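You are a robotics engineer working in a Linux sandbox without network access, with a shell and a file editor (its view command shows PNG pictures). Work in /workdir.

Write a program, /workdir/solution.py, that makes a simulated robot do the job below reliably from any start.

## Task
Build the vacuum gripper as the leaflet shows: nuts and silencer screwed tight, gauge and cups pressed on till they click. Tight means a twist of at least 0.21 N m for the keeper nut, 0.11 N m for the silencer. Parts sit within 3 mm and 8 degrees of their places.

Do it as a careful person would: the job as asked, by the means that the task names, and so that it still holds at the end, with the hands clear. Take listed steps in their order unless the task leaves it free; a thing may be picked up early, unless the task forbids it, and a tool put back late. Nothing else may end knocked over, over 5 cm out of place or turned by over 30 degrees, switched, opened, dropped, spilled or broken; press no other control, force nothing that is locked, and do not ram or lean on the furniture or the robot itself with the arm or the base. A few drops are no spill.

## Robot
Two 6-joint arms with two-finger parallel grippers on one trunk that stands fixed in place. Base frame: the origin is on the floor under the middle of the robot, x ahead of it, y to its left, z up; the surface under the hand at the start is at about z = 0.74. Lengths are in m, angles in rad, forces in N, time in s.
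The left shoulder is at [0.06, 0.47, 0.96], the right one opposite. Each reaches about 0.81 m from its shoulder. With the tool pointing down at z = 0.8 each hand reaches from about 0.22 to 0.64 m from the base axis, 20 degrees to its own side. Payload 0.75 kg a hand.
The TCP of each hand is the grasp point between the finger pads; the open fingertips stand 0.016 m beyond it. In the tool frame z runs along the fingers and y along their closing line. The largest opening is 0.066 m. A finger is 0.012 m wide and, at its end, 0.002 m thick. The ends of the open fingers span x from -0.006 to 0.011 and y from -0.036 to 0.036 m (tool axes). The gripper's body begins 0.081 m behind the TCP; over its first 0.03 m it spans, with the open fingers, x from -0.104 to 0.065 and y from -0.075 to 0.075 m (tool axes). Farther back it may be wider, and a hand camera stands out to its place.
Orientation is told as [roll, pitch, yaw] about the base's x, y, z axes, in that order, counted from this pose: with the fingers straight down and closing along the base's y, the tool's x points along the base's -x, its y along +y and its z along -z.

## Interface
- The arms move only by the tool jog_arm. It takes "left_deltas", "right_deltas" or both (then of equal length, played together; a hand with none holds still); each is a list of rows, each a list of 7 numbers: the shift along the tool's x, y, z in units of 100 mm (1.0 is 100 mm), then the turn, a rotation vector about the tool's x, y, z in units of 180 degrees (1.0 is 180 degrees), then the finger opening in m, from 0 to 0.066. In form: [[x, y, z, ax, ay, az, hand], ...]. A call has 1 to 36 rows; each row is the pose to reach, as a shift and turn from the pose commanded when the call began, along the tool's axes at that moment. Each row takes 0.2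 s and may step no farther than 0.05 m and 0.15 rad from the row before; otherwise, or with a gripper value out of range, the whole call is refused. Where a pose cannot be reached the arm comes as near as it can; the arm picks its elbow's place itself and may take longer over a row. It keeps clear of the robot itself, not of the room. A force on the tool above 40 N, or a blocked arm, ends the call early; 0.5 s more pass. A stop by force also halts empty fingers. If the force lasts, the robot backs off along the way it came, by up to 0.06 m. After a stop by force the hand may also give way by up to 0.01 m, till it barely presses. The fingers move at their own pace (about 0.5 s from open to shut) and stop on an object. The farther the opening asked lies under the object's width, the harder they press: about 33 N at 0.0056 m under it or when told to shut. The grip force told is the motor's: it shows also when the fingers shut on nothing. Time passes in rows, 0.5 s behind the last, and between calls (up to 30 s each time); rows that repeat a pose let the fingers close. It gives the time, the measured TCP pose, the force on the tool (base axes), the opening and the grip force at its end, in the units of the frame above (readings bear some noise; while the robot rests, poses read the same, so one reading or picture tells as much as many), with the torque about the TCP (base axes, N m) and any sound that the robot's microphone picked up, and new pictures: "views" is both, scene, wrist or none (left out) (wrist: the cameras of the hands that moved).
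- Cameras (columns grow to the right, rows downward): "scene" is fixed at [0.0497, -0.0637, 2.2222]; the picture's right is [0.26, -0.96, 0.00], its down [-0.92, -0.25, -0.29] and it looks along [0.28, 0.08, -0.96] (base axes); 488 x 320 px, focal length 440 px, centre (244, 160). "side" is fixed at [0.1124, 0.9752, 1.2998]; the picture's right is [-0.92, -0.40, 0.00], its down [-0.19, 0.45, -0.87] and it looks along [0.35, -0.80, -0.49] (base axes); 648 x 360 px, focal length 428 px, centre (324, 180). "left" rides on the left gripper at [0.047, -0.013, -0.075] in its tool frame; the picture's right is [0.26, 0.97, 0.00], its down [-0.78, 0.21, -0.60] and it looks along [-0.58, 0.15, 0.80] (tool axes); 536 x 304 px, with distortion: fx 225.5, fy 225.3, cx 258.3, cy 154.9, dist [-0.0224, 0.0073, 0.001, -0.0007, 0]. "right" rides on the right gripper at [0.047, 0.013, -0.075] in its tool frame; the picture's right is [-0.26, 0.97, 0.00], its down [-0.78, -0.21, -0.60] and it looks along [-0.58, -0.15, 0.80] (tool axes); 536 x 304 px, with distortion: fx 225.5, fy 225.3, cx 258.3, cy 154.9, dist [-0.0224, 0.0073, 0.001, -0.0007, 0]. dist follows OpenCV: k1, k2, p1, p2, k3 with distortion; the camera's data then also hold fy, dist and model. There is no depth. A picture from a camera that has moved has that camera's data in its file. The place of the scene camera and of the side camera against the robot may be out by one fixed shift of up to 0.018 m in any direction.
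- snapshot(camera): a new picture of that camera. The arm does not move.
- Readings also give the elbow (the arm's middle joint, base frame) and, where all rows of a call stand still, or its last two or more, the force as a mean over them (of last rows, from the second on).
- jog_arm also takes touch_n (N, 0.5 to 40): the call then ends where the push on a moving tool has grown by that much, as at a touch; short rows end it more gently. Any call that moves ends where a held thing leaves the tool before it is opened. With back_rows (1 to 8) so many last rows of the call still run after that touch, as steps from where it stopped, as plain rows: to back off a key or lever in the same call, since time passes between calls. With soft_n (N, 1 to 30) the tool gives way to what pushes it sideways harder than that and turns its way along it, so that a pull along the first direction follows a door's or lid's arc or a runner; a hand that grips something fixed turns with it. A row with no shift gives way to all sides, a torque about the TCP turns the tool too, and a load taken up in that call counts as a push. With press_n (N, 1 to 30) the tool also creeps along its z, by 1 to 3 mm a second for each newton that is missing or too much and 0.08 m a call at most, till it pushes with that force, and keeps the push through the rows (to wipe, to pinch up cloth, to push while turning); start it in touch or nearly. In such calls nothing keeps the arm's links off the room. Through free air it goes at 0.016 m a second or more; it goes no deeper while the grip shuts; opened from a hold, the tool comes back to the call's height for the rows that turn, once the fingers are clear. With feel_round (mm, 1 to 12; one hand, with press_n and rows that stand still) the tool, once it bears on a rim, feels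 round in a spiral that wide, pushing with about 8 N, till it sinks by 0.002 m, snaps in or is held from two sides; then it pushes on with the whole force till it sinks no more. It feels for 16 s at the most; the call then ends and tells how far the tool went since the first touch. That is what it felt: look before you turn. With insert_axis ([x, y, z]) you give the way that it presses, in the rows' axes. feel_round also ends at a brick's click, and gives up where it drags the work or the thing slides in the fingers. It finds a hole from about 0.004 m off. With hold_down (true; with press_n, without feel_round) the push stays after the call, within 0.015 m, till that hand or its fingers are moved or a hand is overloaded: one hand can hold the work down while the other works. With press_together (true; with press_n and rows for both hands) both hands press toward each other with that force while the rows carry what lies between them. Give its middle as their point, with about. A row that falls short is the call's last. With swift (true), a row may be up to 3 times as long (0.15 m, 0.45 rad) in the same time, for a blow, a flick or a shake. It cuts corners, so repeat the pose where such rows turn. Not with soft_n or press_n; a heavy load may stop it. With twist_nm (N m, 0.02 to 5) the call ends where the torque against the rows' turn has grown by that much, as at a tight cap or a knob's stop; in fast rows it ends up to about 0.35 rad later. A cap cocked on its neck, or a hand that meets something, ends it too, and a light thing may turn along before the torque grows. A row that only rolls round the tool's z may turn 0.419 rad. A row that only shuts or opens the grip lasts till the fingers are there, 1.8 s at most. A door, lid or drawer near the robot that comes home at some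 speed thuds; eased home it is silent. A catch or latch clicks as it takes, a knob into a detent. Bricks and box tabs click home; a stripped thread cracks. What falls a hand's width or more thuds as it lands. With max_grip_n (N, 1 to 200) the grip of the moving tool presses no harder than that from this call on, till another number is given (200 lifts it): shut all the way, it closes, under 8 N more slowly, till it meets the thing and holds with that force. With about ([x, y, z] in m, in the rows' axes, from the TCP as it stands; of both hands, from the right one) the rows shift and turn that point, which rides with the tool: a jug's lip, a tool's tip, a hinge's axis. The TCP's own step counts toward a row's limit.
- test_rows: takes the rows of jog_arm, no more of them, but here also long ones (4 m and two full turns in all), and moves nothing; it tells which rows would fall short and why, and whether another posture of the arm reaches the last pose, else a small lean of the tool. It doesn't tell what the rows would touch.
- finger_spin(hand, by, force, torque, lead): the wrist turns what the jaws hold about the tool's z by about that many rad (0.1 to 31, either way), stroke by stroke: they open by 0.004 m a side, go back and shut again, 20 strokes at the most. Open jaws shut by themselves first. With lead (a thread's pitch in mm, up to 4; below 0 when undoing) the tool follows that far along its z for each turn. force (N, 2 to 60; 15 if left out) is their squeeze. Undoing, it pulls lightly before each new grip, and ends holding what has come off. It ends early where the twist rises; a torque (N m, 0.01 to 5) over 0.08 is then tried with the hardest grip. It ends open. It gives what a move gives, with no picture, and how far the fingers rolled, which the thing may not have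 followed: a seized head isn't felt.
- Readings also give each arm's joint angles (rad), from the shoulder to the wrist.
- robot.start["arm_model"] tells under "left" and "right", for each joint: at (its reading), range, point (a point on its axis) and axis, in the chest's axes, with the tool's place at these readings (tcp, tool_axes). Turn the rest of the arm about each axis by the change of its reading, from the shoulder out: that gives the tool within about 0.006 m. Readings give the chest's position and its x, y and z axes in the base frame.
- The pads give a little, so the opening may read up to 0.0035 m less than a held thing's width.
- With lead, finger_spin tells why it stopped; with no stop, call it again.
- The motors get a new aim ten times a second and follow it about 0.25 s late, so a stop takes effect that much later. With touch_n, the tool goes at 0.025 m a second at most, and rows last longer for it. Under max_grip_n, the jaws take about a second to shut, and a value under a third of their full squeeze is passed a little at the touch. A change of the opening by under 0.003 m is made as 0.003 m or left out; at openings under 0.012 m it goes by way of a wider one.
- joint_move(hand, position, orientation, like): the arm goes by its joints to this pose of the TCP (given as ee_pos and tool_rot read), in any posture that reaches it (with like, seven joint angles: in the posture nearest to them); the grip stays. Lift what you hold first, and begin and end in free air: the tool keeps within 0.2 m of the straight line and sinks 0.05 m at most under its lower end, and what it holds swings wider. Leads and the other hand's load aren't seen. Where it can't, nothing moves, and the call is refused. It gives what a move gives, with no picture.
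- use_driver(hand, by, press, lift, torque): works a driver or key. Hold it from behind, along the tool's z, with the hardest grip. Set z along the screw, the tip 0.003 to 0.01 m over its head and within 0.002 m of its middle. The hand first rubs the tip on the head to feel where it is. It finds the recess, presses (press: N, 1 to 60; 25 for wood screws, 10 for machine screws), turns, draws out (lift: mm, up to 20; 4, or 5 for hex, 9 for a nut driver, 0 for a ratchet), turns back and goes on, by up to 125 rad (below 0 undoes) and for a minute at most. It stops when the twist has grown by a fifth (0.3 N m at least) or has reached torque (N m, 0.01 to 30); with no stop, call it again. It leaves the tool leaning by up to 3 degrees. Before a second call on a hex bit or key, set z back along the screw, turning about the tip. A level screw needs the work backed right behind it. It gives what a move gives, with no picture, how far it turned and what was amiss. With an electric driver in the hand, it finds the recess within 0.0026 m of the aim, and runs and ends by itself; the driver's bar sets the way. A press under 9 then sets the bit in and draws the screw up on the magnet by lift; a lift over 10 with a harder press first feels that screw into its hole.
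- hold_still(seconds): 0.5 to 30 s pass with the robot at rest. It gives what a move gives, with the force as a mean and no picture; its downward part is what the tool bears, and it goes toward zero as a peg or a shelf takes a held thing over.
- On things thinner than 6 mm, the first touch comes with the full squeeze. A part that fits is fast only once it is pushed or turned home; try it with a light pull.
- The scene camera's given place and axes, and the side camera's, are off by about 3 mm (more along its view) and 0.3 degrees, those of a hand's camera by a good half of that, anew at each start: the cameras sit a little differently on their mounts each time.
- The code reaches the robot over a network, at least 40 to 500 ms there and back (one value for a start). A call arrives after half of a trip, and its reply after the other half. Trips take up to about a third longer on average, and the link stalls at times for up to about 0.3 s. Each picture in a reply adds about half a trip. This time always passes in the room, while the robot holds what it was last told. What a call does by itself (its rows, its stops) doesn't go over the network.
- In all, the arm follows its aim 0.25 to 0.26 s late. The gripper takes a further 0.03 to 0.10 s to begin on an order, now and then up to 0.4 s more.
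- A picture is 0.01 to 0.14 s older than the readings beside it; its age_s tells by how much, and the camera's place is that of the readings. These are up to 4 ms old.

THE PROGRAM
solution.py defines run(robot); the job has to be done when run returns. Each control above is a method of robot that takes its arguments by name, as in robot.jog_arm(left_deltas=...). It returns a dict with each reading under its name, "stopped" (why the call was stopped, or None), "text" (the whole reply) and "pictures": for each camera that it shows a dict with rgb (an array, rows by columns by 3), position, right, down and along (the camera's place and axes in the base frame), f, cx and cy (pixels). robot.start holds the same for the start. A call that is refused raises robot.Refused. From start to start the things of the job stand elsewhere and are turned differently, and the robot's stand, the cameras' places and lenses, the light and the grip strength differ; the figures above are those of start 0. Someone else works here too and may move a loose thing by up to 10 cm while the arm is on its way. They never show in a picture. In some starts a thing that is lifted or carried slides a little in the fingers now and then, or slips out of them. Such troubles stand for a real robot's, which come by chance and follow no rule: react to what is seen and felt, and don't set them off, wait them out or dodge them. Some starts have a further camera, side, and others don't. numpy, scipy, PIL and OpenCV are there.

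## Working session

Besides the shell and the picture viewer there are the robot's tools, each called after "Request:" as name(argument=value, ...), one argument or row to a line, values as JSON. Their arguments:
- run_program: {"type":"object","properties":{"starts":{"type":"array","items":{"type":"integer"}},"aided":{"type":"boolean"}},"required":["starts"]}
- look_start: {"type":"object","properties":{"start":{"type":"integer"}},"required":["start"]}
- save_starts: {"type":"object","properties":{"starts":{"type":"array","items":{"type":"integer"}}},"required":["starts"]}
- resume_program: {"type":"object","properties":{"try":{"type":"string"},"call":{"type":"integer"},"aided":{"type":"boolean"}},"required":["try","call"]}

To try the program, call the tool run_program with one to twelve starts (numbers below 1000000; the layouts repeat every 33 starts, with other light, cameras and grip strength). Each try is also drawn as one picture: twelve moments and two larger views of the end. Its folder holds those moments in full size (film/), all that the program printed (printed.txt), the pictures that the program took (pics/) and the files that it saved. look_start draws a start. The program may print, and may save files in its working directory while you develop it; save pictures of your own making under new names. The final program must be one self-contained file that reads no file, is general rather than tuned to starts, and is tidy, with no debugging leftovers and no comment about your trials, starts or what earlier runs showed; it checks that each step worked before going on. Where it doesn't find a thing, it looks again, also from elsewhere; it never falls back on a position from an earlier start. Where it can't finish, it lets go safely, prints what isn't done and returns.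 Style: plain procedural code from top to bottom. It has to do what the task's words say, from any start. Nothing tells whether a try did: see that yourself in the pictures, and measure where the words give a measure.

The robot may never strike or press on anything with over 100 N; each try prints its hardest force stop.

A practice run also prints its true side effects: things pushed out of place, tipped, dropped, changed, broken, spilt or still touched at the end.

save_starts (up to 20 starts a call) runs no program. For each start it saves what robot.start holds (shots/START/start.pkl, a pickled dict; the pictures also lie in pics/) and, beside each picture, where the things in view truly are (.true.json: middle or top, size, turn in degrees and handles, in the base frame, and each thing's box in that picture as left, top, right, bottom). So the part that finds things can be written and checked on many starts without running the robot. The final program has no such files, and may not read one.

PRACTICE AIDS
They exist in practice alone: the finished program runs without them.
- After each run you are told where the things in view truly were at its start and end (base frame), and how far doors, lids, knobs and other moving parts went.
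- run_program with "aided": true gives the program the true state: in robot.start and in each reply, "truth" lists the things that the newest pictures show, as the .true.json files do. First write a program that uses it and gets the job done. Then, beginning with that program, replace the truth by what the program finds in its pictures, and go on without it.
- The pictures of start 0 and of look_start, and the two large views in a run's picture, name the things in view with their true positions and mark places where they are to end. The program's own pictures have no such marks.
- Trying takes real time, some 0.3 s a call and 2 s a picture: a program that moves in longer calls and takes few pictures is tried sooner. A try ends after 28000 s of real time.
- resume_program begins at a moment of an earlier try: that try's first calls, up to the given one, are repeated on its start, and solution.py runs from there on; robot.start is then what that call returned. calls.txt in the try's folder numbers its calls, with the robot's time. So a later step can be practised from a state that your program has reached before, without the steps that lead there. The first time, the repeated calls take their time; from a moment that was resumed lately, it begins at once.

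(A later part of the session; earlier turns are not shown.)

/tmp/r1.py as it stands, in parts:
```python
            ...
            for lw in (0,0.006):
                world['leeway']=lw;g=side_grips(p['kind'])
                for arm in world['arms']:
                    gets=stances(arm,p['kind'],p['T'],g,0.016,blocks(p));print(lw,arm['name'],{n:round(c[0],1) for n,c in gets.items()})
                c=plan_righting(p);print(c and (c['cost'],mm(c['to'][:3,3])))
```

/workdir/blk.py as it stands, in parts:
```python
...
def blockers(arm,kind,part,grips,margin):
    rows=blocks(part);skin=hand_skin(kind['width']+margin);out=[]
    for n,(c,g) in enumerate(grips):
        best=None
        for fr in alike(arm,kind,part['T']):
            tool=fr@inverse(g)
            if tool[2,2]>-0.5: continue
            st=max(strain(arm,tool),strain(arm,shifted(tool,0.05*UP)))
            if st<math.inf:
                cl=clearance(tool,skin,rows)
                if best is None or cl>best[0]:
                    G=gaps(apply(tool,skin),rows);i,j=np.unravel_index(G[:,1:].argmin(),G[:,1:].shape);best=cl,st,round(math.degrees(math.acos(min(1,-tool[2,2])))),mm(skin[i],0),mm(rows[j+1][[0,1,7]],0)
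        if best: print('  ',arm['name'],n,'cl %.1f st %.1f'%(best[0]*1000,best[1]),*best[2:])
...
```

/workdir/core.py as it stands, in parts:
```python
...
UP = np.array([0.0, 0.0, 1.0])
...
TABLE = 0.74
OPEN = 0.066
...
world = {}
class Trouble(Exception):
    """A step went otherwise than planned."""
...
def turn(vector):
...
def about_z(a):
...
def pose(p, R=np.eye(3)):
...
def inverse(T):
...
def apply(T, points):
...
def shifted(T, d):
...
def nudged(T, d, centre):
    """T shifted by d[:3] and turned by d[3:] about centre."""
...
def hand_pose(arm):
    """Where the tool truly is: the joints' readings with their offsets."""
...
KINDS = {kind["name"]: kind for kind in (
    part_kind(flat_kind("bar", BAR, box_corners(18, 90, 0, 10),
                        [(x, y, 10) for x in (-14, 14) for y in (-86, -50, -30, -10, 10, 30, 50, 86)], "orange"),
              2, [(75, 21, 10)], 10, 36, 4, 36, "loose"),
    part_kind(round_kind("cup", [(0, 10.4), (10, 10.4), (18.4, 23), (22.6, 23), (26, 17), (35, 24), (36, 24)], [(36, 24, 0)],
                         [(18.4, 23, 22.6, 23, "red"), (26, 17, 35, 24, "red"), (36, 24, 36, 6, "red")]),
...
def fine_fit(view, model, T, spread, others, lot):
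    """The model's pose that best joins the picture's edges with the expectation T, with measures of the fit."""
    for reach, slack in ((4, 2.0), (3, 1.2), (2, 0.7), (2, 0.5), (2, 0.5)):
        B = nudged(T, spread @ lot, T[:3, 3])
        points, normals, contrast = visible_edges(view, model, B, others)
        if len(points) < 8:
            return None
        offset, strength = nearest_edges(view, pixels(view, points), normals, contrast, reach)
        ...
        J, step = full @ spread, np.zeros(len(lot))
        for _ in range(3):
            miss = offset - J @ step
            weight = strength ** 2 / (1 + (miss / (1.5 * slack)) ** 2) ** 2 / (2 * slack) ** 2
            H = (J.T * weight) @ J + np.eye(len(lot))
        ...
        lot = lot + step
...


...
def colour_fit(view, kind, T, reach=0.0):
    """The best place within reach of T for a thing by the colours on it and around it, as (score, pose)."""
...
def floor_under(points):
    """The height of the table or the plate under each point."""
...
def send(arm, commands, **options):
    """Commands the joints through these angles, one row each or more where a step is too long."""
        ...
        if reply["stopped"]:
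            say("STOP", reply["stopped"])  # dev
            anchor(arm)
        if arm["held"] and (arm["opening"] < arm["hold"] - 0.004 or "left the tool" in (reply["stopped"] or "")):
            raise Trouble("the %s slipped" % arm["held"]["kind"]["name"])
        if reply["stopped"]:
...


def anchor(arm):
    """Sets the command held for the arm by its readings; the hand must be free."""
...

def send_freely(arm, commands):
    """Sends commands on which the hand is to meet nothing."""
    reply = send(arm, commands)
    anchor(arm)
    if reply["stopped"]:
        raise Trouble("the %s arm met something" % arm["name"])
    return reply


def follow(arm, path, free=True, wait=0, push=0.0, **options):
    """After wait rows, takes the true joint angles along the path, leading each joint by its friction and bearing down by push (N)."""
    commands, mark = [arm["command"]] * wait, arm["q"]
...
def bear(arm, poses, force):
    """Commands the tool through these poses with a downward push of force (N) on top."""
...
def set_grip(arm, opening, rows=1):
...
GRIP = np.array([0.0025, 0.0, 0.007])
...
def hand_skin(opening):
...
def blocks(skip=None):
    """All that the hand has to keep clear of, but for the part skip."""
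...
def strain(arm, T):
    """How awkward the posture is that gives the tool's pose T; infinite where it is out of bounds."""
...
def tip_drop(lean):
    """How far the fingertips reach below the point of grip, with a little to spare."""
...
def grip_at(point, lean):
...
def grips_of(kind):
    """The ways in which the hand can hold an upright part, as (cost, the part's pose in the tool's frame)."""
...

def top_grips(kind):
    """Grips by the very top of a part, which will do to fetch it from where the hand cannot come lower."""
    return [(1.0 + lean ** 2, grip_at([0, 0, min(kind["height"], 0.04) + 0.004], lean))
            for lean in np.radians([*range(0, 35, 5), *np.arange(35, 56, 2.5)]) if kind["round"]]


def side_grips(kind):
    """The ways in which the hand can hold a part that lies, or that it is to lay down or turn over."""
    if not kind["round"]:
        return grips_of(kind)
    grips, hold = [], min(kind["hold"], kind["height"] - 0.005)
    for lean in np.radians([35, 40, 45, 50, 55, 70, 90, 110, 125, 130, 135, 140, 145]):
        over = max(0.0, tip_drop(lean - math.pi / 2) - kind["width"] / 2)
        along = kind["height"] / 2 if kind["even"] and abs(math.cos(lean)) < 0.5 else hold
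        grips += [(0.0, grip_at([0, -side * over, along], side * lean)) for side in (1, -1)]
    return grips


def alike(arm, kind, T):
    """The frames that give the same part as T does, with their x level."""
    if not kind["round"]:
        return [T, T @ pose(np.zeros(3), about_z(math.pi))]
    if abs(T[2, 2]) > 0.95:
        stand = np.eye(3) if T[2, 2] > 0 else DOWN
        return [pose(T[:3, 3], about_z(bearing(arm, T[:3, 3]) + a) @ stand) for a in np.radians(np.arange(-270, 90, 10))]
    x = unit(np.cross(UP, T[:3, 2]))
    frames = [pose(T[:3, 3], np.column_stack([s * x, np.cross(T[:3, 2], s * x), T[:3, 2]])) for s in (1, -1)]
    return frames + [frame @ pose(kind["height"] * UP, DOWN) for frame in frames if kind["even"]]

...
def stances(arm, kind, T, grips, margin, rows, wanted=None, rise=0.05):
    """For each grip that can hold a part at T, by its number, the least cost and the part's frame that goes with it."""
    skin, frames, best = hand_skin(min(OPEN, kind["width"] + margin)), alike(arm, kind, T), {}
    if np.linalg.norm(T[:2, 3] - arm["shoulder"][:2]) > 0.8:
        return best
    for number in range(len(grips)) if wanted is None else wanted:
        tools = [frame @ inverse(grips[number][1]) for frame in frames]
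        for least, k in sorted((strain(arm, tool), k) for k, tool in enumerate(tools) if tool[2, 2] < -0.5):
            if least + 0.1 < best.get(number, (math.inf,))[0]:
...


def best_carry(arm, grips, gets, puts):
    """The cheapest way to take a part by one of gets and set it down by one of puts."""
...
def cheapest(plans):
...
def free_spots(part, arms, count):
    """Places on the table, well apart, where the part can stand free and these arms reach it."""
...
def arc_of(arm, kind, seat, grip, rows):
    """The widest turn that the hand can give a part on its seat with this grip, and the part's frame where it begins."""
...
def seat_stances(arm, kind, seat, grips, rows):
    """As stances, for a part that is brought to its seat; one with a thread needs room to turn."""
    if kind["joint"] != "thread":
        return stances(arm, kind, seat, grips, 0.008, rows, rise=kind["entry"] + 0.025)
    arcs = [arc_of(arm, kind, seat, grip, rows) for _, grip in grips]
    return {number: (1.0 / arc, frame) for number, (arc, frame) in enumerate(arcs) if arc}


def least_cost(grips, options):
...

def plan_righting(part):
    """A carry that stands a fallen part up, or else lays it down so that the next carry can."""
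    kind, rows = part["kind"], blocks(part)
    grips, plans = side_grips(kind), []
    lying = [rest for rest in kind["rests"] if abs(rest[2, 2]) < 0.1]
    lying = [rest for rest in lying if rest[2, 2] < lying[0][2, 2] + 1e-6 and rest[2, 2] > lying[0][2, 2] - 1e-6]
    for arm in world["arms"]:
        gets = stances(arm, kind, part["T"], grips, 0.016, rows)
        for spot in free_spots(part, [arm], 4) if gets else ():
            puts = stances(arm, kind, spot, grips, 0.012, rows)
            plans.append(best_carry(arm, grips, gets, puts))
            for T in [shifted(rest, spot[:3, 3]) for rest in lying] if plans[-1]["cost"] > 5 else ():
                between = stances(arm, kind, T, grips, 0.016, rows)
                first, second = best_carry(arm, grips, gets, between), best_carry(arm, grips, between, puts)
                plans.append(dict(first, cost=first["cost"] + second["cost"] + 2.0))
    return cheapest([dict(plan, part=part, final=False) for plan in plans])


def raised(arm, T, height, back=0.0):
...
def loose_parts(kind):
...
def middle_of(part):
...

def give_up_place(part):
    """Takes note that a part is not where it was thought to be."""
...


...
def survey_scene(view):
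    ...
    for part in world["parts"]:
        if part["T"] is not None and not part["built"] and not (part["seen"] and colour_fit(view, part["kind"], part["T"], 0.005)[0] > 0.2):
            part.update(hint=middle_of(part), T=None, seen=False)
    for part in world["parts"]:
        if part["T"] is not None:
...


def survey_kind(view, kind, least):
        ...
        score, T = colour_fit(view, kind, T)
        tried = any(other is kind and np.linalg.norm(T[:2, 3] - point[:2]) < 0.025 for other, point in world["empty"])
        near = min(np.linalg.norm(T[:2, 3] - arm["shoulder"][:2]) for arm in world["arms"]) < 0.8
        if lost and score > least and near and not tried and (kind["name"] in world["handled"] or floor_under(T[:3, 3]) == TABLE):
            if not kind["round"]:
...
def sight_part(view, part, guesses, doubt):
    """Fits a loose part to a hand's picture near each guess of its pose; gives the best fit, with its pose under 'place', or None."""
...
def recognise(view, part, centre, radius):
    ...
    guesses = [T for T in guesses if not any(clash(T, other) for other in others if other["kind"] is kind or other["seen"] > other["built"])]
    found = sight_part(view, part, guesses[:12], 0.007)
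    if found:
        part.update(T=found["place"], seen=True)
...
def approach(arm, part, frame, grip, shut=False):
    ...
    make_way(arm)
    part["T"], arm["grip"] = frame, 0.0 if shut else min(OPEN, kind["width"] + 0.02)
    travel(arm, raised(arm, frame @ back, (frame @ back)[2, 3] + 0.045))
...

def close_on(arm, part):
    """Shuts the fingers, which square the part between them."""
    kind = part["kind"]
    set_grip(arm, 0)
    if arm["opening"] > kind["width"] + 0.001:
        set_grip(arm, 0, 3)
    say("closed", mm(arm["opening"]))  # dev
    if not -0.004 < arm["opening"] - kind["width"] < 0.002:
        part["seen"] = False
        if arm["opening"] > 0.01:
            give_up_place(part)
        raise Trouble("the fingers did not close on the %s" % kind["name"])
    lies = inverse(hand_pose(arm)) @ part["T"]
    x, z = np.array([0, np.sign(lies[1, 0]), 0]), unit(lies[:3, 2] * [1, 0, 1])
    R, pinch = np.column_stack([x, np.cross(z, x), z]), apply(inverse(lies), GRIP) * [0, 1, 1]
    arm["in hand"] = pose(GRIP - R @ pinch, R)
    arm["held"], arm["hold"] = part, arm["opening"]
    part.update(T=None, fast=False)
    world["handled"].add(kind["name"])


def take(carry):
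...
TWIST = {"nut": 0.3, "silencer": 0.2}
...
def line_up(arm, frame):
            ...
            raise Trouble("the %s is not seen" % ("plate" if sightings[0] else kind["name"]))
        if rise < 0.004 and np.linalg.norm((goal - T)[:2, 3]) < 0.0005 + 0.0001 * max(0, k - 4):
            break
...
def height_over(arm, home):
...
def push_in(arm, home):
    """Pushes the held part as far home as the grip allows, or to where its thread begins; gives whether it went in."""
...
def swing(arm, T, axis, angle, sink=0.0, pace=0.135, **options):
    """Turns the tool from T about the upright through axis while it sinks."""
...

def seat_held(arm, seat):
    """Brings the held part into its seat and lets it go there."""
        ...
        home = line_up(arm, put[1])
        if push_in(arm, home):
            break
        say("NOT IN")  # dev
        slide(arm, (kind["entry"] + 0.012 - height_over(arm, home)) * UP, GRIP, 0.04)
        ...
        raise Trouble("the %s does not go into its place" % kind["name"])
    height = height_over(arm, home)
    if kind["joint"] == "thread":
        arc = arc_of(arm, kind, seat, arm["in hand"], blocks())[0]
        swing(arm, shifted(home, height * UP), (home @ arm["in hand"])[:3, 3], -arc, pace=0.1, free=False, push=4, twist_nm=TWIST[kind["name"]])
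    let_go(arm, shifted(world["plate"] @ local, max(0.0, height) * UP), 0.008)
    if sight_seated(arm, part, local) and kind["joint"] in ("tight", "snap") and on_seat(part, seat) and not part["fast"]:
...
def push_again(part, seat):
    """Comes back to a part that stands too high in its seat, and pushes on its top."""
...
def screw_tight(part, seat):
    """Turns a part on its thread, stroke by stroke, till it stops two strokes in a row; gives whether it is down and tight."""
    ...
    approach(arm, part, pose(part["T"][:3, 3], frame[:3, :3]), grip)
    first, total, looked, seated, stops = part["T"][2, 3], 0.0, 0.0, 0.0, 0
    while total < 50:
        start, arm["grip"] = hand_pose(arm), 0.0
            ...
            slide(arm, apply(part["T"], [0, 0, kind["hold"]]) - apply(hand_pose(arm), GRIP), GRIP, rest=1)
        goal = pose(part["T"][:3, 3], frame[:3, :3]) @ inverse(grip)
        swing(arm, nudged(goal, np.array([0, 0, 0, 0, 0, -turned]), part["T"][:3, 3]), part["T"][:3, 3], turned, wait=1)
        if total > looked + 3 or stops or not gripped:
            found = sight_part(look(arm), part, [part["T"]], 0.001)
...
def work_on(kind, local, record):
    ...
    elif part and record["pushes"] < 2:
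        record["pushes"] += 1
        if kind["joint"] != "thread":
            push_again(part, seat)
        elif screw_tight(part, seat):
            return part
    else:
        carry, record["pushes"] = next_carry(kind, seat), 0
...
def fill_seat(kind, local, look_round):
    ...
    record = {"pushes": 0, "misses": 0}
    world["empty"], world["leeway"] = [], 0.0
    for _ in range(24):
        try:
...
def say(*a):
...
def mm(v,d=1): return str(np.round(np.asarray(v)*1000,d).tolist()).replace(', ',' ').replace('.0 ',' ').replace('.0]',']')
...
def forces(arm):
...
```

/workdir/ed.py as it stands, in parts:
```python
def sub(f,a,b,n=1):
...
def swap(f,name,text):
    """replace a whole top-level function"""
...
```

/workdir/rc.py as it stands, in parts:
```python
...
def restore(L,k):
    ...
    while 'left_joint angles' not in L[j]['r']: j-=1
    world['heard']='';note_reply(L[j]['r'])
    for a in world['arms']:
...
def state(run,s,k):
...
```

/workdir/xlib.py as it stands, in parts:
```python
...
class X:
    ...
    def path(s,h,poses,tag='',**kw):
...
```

```bash
cd /workdir && cat > /tmp/o.py <<'EOF'
import sys,glob,re; sys.path.insert(0,'/workdir')
from core import *
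res={}
for d in sorted(glob.glob('/workdir/runs/02[356]_start*')):
    k=0;kind=None
    for l in open(d+'/notes.txt'):
        if ' PLAN ' in l: kind=l.split('PLAN ')[1].split()[0];k=0
        if 'NOT IN' in l or 'TROUBLE' in l: k=0
        if ' offer ' in l:
            z=-float(re.search(r'miss \[(.*?)\]',l)[1].split()[2])-KINDS[kind]['entry']*1000
            if k>=2 and not (d.endswith('174') and kind=='nut'): res.setdefault(k,[]).append((round(z,1),kind,d[-12:]))
            k+=1
for k,v in sorted(res.items()): print(k,len(v),sorted(v)[-3:],sorted(v)[0])
EOF
python /tmp/o.py
```

```text
2 490 [(14.9, 'bar', '026_start171'), (26.6, 'bar', '026_start177'), (27.9, 'bar', '026_start182')] (-1.6, 'silencer', '023_start129')
3 369 [(8.6, 'bar', '023_start130'), (11.5, 'bar', '026_start182'), (13.7, 'bar', '023_start128')] (-1.4, 'bar', '025_start156')
4 273 [(9.1, 'bar', '023_start130'), (12.3, 'nut', '026_start169'), (13.1, 'bar', '026_start182')] (-0.7, 'cartridge', '023_start129')
5 187 [(10.9, 'nut', '025_start156'), (11.9, 'bar', '026_start177'), (12.7, 'nut', '026_start169')] (-0.9, 'cartridge', '023_start125')
6 106 [(8.0, 'bar', '026_start171'), (9.6, 'bar', '026_start177'), (12.4, 'nut', '026_start169')] (-1.3, 'cup', '026_start172')
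7 66 [(6.1, 'nut', '026_start172'), (6.3, 'stem', '025_start143'), (6.7, 'nut', '026_start169')] (-0.7, 'bar', '026_start182')
8 36 [(4.8, 'filter', '026_start172'), (5.0, 'gauge', '025_start156'), (5.7, 'cartridge', '026_start172')] (1.0, 'cartridge', '023_start129')
9 14 [(3.2, 'filter', '026_start172'), (3.5, 'filter', '025_start142'), (3.7, 'bar', '023_start130')] (1.2, 'cartridge', '026_start172')
```

```bash
cd /workdir && cat > /tmp/e1.py <<'EOF'
import sys; sys.path.insert(0,'/workdir')
from ed import *
sub('d_motion.py','''            say("STOP", reply["stopped"])  # dev
            anchor(arm)
''','''            say("STOP", reply["stopped"])  # dev
            arm["way"] = np.zeros(6)
            anchor(arm)
''')
swap('d_motion.py','send_freely','''def send_freely(arm, commands):
    """Sends commands on which the hand is to meet nothing, and goes on where it was stopped by an open finger coming off a part."""
    way, reply = arm["way"], send(arm, commands)
    if "left the tool" in (reply["stopped"] or ""):
        arm["way"] = way
        reply = send(arm, commands[np.linalg.norm(np.array(commands) - arm["command"], axis=1).argmin():])
    anchor(arm)
    if reply["stopped"]:
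        raise Trouble("the %s arm met something" % arm["name"])
    return reply
''')
# planning
swap('f_plan.py','top_grips','''def top_grips(kind):
    """Grips by the very top of a part, which will do to fetch it from where the hand cannot come lower."""
    return [(cost + lean ** 2, grip_at([0, 0, min(kind["height"], 0.04) + over], lean)) for cost, over in ((1.0, 0.001), (3.0, 0.004))
            for lean in np.radians([*range(0, 35, 5), *np.arange(35, 56, 2.5)]) if kind["round"]]
''')
swap('f_plan.py','side_grips','''def side_grips(kind):
    """The ways in which the hand can hold a part that lies, or that it is to lay down or turn over: across it, or by its ends."""
    if not kind["round"]:
        return grips_of(kind)
    grips, hold = [], min(kind["hold"], kind["height"] - 0.005)
    for lean in np.radians([35, 40, 45, 50, 55, 70, 90, 110, 125, 130, 135, 140, 145, 160, 180]):
        over = max(0.0, tip_drop(lean - math.pi / 2) - kind["width"] / 2)
        along = min(hold, kind["height"] - tip_drop(math.pi - lean)) if lean > 2 else hold
        along = kind["height"] / 2 if kind["even"] and abs(math.cos(lean)) < 0.5 else along
        grips += [(0.0, grip_at([0, -side * over, along], side * lean)) for side in (1, -1)]
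    endwise = inverse(pose(kind["height"] / 2 * UP, np.eye(3)[:, [2, 0, 1]]))
    return grips + [(1.0, grip_at([0, 0, max(0.0, tip_drop(lean) - kind["width"] / 2)], lean) @ endwise) for lean in np.radians(np.arange(-50, 51, 10))]


def by_its_ends(grip):
    return abs(grip[1, 2]) > 0.7


def span(kind, grip):
    """How wide a part is between the fingers."""
    return kind["height"] if by_its_ends(grip) else kind["width"]
''')
sub('f_plan.py','''    skin, frames, best = hand_skin(min(OPEN, kind["width"] + margin)), alike(arm, kind, T), {}
''','''    frames, best = alike(arm, kind, T), {}
''')
sub('f_plan.py','''        tools = [frame @ inverse(grips[number][1]) for frame in frames]
''','''        grip = grips[number][1]
        skin, tools = hand_skin(min(OPEN, span(kind, grip) + margin)), [frame @ inverse(grip) for frame in frames]
''')
swap('f_plan.py','plan_righting','''def plan_righting(part):
    """A carry that stands a fallen part up, or else lays it down so that the next carry can, or at least brings it to a free place."""
    kind, rows = part["kind"], blocks(part)
    grips, plans = side_grips(kind), []
    lying = [rest for rest in kind["rests"] if abs(rest[2, 2]) < 0.15][:18]
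    same = [nudged(part["T"], np.array([*-middle_of(part)[:2], -floor_under(middle_of(part)), 0, 0, a]), middle_of(part)) for a in np.arange(0, 6.2, 0.785)]
    for arm in world["arms"]:
        gets = stances(arm, kind, part["T"], grips, 0.016, rows)
        for spot in free_spots(part, [arm], 4) if gets else ():
            puts = stances(arm, kind, spot, grips, 0.012, rows)
            plans.append(best_carry(arm, grips, gets, puts))
            for T in [shifted(rest, spot[:3, 3]) for rest in lying + same] if plans[-1]["cost"] > 5 else ():
                between = stances(arm, kind, T, grips, 0.016, rows)
                first, second = best_carry(arm, grips, gets, between), best_carry(arm, grips, between, puts)
                far = np.linalg.norm((T - part["T"])[:2, 3]) > 0.06
                plans.append(dict(first, cost=first["cost"] + min(second["cost"], 20.0 if far else math.inf) + 2.0))
    return cheapest([dict(plan, part=part, final=False) for plan in plans])
''')
# survey
sub('g_survey.py','''        if part["T"] is not None and not part["built"] and not (part["seen"] and colour_fit(view, part["kind"], part["T"], 0.005)[0] > 0.2):
            part.update(hint=middle_of(part), T=None, seen=False)
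''','''        if part["T"] is None or part["built"]:
            continue
        if floor_under(middle_of(part)) > TABLE:
            part["seen"] = False
        elif not part["seen"] or colour_fit(view, part["kind"], part["T"], 0.005)[0] < 0.2:
            part.update(hint=middle_of(part), T=None, seen=False)
''')
sub('g_survey.py','''def give_up_place(part):''','''def noted(record, kind, T):
    """How often a place near T is noted for this kind."""
    return sum(other is kind and np.linalg.norm(T[:2, 3] - point[:2]) < 0.025 for other, point in world[record])


def give_up_place(part):''')
sub('g_survey.py','''        tried = any(other is kind and np.linalg.norm(T[:2, 3] - point[:2]) < 0.025 for other, point in world["empty"])
''','')
sub('g_survey.py','''near and not tried and''','''near and not noted("empty", kind, T) and''')
sub('g_survey.py','''    found = sight_part(view, part, guesses[:12], 0.007)
''','''    found = sight_part(view, part, [T for T in guesses if noted("felt wrong", kind, T) < 2][:12], 0.007)
''')
# handling
sub('h_handle.py','''0.0 if shut else min(OPEN, kind["width"] + 0.02)''','''0.0 if shut else min(OPEN, span(kind, grip) + 0.02)''')
swap('h_handle.py','close_on','''def close_on(arm, part):
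    """Shuts the fingers, which square the part between them."""
    kind, lies = part["kind"], inverse(hand_pose(arm)) @ part["T"]
    set_grip(arm, 0)
    if arm["opening"] > span(kind, lies) + 0.001:
        set_grip(arm, 0, 3)
    say("closed", mm(arm["opening"]))  # dev
    if not -0.004 < arm["opening"] - span(kind, lies) < 0.002:
        part["seen"] = False
        if arm["opening"] > 0.01:
            world["felt wrong"].append((kind, middle_of(part)))
            give_up_place(part)
        raise Trouble("the fingers did not close on the %s" % kind["name"])
    lies, axis = inverse(hand_pose(arm)) @ part["T"], 2 * by_its_ends(lies)
    R, pinch = turn(np.cross(lies[:3, axis], [0, np.sign(lies[1, axis]), 0])) @ lies[:3, :3], apply(inverse(lies), GRIP)
    pinch[axis] = kind["height"] / 2 if axis else 0.0
    arm["in hand"] = pose(GRIP - R @ pinch, R)
    arm["held"], arm["hold"] = part, arm["opening"]
    part.update(T=None, fast=False)
    world["handled"].add(kind["name"])
''')
# fitting
sub('i_fit.py','''        if rise < 0.004 and np.linalg''','''        if k > 2 and (T - goal)[2, 3] > kind["entry"] + rise + 0.007:
            raise Trouble("the %s is held up over its place" % kind["name"])
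        if rise < 0.004 and np.linalg''')
sub('i_fit.py','''def seat_held(arm, seat):''','''def start_thread(arm, home, seat):
    """Gives the held part a first turn on its thread; gives whether it then withstands a light pull."""
    kind = arm["held"]["kind"]
    arc = arc_of(arm, kind, seat, arm["in hand"], blocks())[0]
    swing(arm, shifted(home, height_over(arm, home) * UP), (home @ arm["in hand"])[:3, 3], -arc, pace=0.1, free=False, push=4, twist_nm=TWIST[kind["name"]])
    T = hand_pose(arm)
    bear(arm, [shifted(T, 0.006 * UP)] * 3, 0)
    say("PULL", mm(height_over(arm, T)), "from", mm(height_over(arm, home) - height_over(arm, T)), "arc %.1f" % arc, *forces(arm))  # dev
    return height_over(arm, T) < 0.0025


def seat_held(arm, seat):''')
sub('i_fit.py','''    for _ in range(3):
        seat = world["plate"] @ local
''','''    for attempt in range(3):
        seat = world["plate"] @ local
''')
sub('i_fit.py','''        if push_in(arm, home):
            break
''','''        went_in, height = push_in(arm, home), height_over(arm, home)
        if went_in and (kind["joint"] != "thread" or start_thread(arm, home, seat) or attempt == 2):
            break
''')
sub('i_fit.py','''    height = height_over(arm, home)
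    if kind["joint"] == "thread":
        arc = arc_of(arm, kind, seat, arm["in hand"], blocks())[0]
        swing(arm, shifted(home, height * UP), (home @ arm["in hand"])[:3, 3], -arc, pace=0.1, free=False, push=4, twist_nm=TWIST[kind["name"]])
''','')
sub('i_fit.py','''    first, total, looked, seated, stops = part["T"][2, 3], 0.0, 0.0, 0.0, 0
''','''    tool_at = lambda angle: pose(part["T"][:3, 3], about_z(-angle) @ frame[:3, :3]) @ inverse(grip)
    easiest = min(np.arange(0, max(arc - 0.5, 0.01), 0.1), key=lambda angle: strain(arm, tool_at(angle + 0.25)))
    first, begin, total, looked, seated, stops = part["T"][2, 3], 0.0, 0.0, 0.0, 0.0, 0
''')
sub('i_fit.py','''        goal = pose(part["T"][:3, 3], frame[:3, :3]) @ inverse(grip)
        swing(arm, nudged(goal, np.array([0, 0, 0, 0, 0, -turned]), part["T"][:3, 3]), part["T"][:3, 3], turned, wait=1)
''','''        end, begin = begin + turned, easiest if stops else 0.0
        swing(arm, tool_at(end), part["T"][:3, 3], end - begin, wait=1)
''')
sub('j_job.py','''        record["pushes"] += 1
        if kind["joint"] != "thread":
            push_again(part, seat)
        elif screw_tight(part, seat):
            return part
''','''        if kind["joint"] != "thread":
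            push_again(part, seat)
        elif screw_tight(part, seat):
            return part
        record["pushes"] += 1
''')
sub('j_job.py','''    world["empty"], world["leeway"] = [], 0.0
''','''    world["empty"], world["felt wrong"], world["leeway"] = [], [], 0.0
''')
EOF
python /tmp/e1.py && python build.py && sed -i "s/    for a in world\['arms'\]:\n        s=e/XX/" rc.py && grep -n "felt wrong\|empty" core.py | cut -c1-140 && sed -i "s/world\['heard'\]='';note_reply/world['heard']='';world['felt wrong']=[];note_reply/" rc.py && python /tmp/r1.py
```

```text
1335:    world["empty"].append((part["kind"], middle_of(part)))
1362:        for least in (0.45, 0.25) if sum(other is kind for other, _ in world["empty"]) < 2 else (0.75,):
1372:        if lost and score > least and near and not noted("empty", kind, T) and (kind["name"] in world["handled"] or floor_under(T[:3, 3
1422:    found = sight_part(view, part, [T for T in guesses if noted("felt wrong", kind, T) < 2][:12], 0.007)
1555:            world["felt wrong"].append((kind, middle_of(part)))
1921:                 sightings=[], errors=np.zeros(len(DOUBT)), doubt=np.diag(DOUBT ** 2), empty=[], handled=set(), leeway=0.0, shift=np.ze
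1998:    world["empty"], world["felt wrong"], world["leeway"] = [], [], 0.0
166 True ('[565 -31.1 755.6]', array([-0.17,  0.99,  0.  ]))
0 left {}
0 right {}
None
0.006 left {}
0.006 right {}
None
169 True ('[638.2 71.8 759.1]', array([ 0.,  0., -1.]))
0 left {}
0 right {}
None
0.006 left {19: np.float64(4.1), 21: np.float64(4.6), 23: np.float64(3.1), 25: np.float64(2.7)}
0.006 right {}
(np.float64(7.396964314645881), '[478.2 510.3 754.5]')
```

```bash
cd /workdir && sed -i "s/rows=blocks(part);skin=hand_skin(kind\['width'\]+margin);out=\[\]/rows=blocks(part)/; s/        best=None$/        best=None;skin=hand_skin(span(kind,g)+margin)/" blk.py && cat > /tmp/r2.py <<'EOF'
import sys; sys.path.insert(0,'/workdir')
from blk import *
for s,k in ((166,657),(169,694)):
    v,L=state('026',s,k)
    e=L[-1];world['parts']=[dict(kind=KINDS[n],T=None if T is None else T.copy(),seen=sn,built=b,fast=f) for n,T,sn,b,f in e['parts']]
    p=[p for p in loose_parts(KINDS['nut'])][0];print(s,mm(world['plate'][:3,3]),len(side_grips(p['kind'])))
    for arm in world['arms']: blockers(arm,p['kind'],p,side_grips(p['kind']),0.016)
EOF
python /tmp/r2.py; python -c "
import cv2,numpy as np
cv2.imwrite('v/a.jpg',cv2.imread('runs/026_start166/0645_part.jpg'))"
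```

```text
166 [484.6 152.4 786.4] 41
   left 0 cl -51.1 st 2.1 55 [-104 26 -81] [485 152 772]
   left 1 cl -29.9 st 2.1 55 [65 -28 -81] [485 152 786]
   left 2 cl -41.4 st 2.1 50 [-104 26 -81] [485 152 772]
   left 3 cl -25.2 st 2.2 50 [59 -28 -69] [485 152 786]
   right 30 cl -18.3 st 0.7 50 [-8 -27 -2] [485 152 772]
   right 31 cl -16.1 st 0.6 40 [-8 -27 -2] [485 152 772]
   right 32 cl -13.8 st 1.6 30 [-8 -27 -2] [485 152 772]
169 [479.5 1.6 786.3] 41
   left 16 cl -24.4 st 1.6 55 [-104 -5 -125] [569 308 762]
   left 17 cl -8.0 st 1.7 55 [30 -75 -81] [479 2 786]
   left 18 cl -13.8 st 1.6 50 [-104 -5 -116] [569 308 762]
   left 19 cl -0.9 st 1.6 50 [-5 28 7] [774 -47 762]
   left 20 cl -5.7 st 1.9 45 [-104 -16 -107] [569 308 762]
   left 21 cl -1.1 st 1.9 45 [-5 28 7] [774 -47 762]
   left 22 cl -8.7 st 1.3 40 [-83 26 -81] [479 2 772]
   left 23 cl -0.0 st 1.3 40 [-5 28 7] [774 -47 762]
   left 24 cl -4.2 st 2.3 35 [-93 26 -81] [479 2 772]
   left 25 cl 0.7 st 1.3 35 [65 -28 -81] [479 2 786]
```

View /workdir/v/a.jpg

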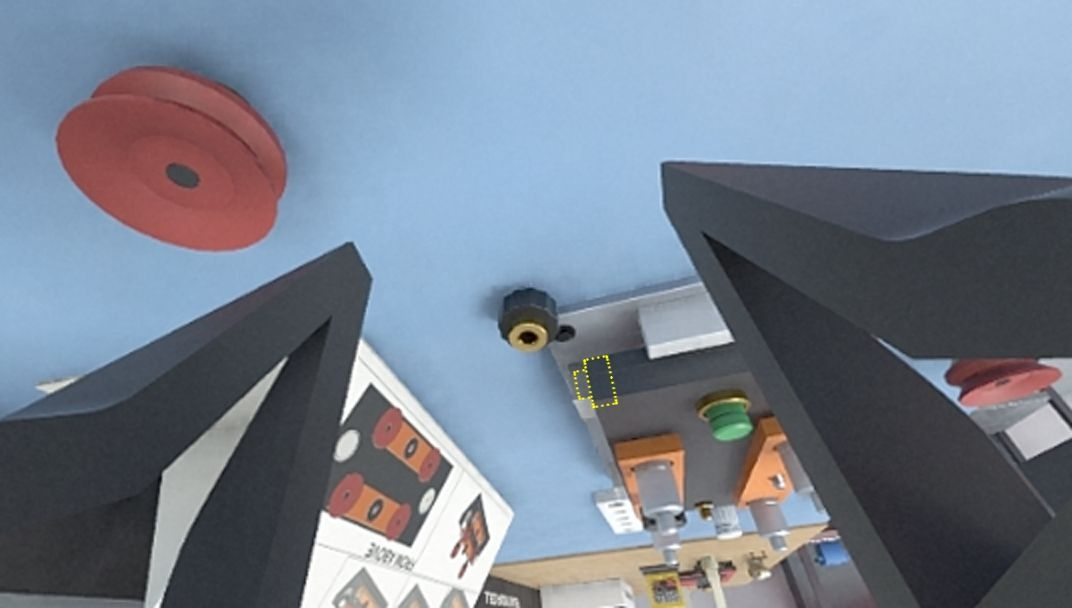

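```bash
cd /workdir && (python fake.py 020 99 2>&1 | tail -3) & (cd /workdir; mkdir -p /tmp/sm; python fake.py 020 109 0.04 3 2>&1 | sort | uniq -c | sort -rn | head -20); wait
```

```text
The vacuum gripper is built.
built 19 sim 1465 real 49 calls 887
      2 Trying again: the stem is not as it was seen.
      1 built 19 sim 1668 real 54 calls 970
      1 Trying again: the right arm met something.
      1 Trying again: the nut slipped.
      1 Trying again: the filter slipped.
      1 Trying again: the cup slipped.
      1 Trying again: the cup is not as it was seen.
      1 Trying again: the bar is not as it was seen.
      1 The vacuum gripper is built.
```

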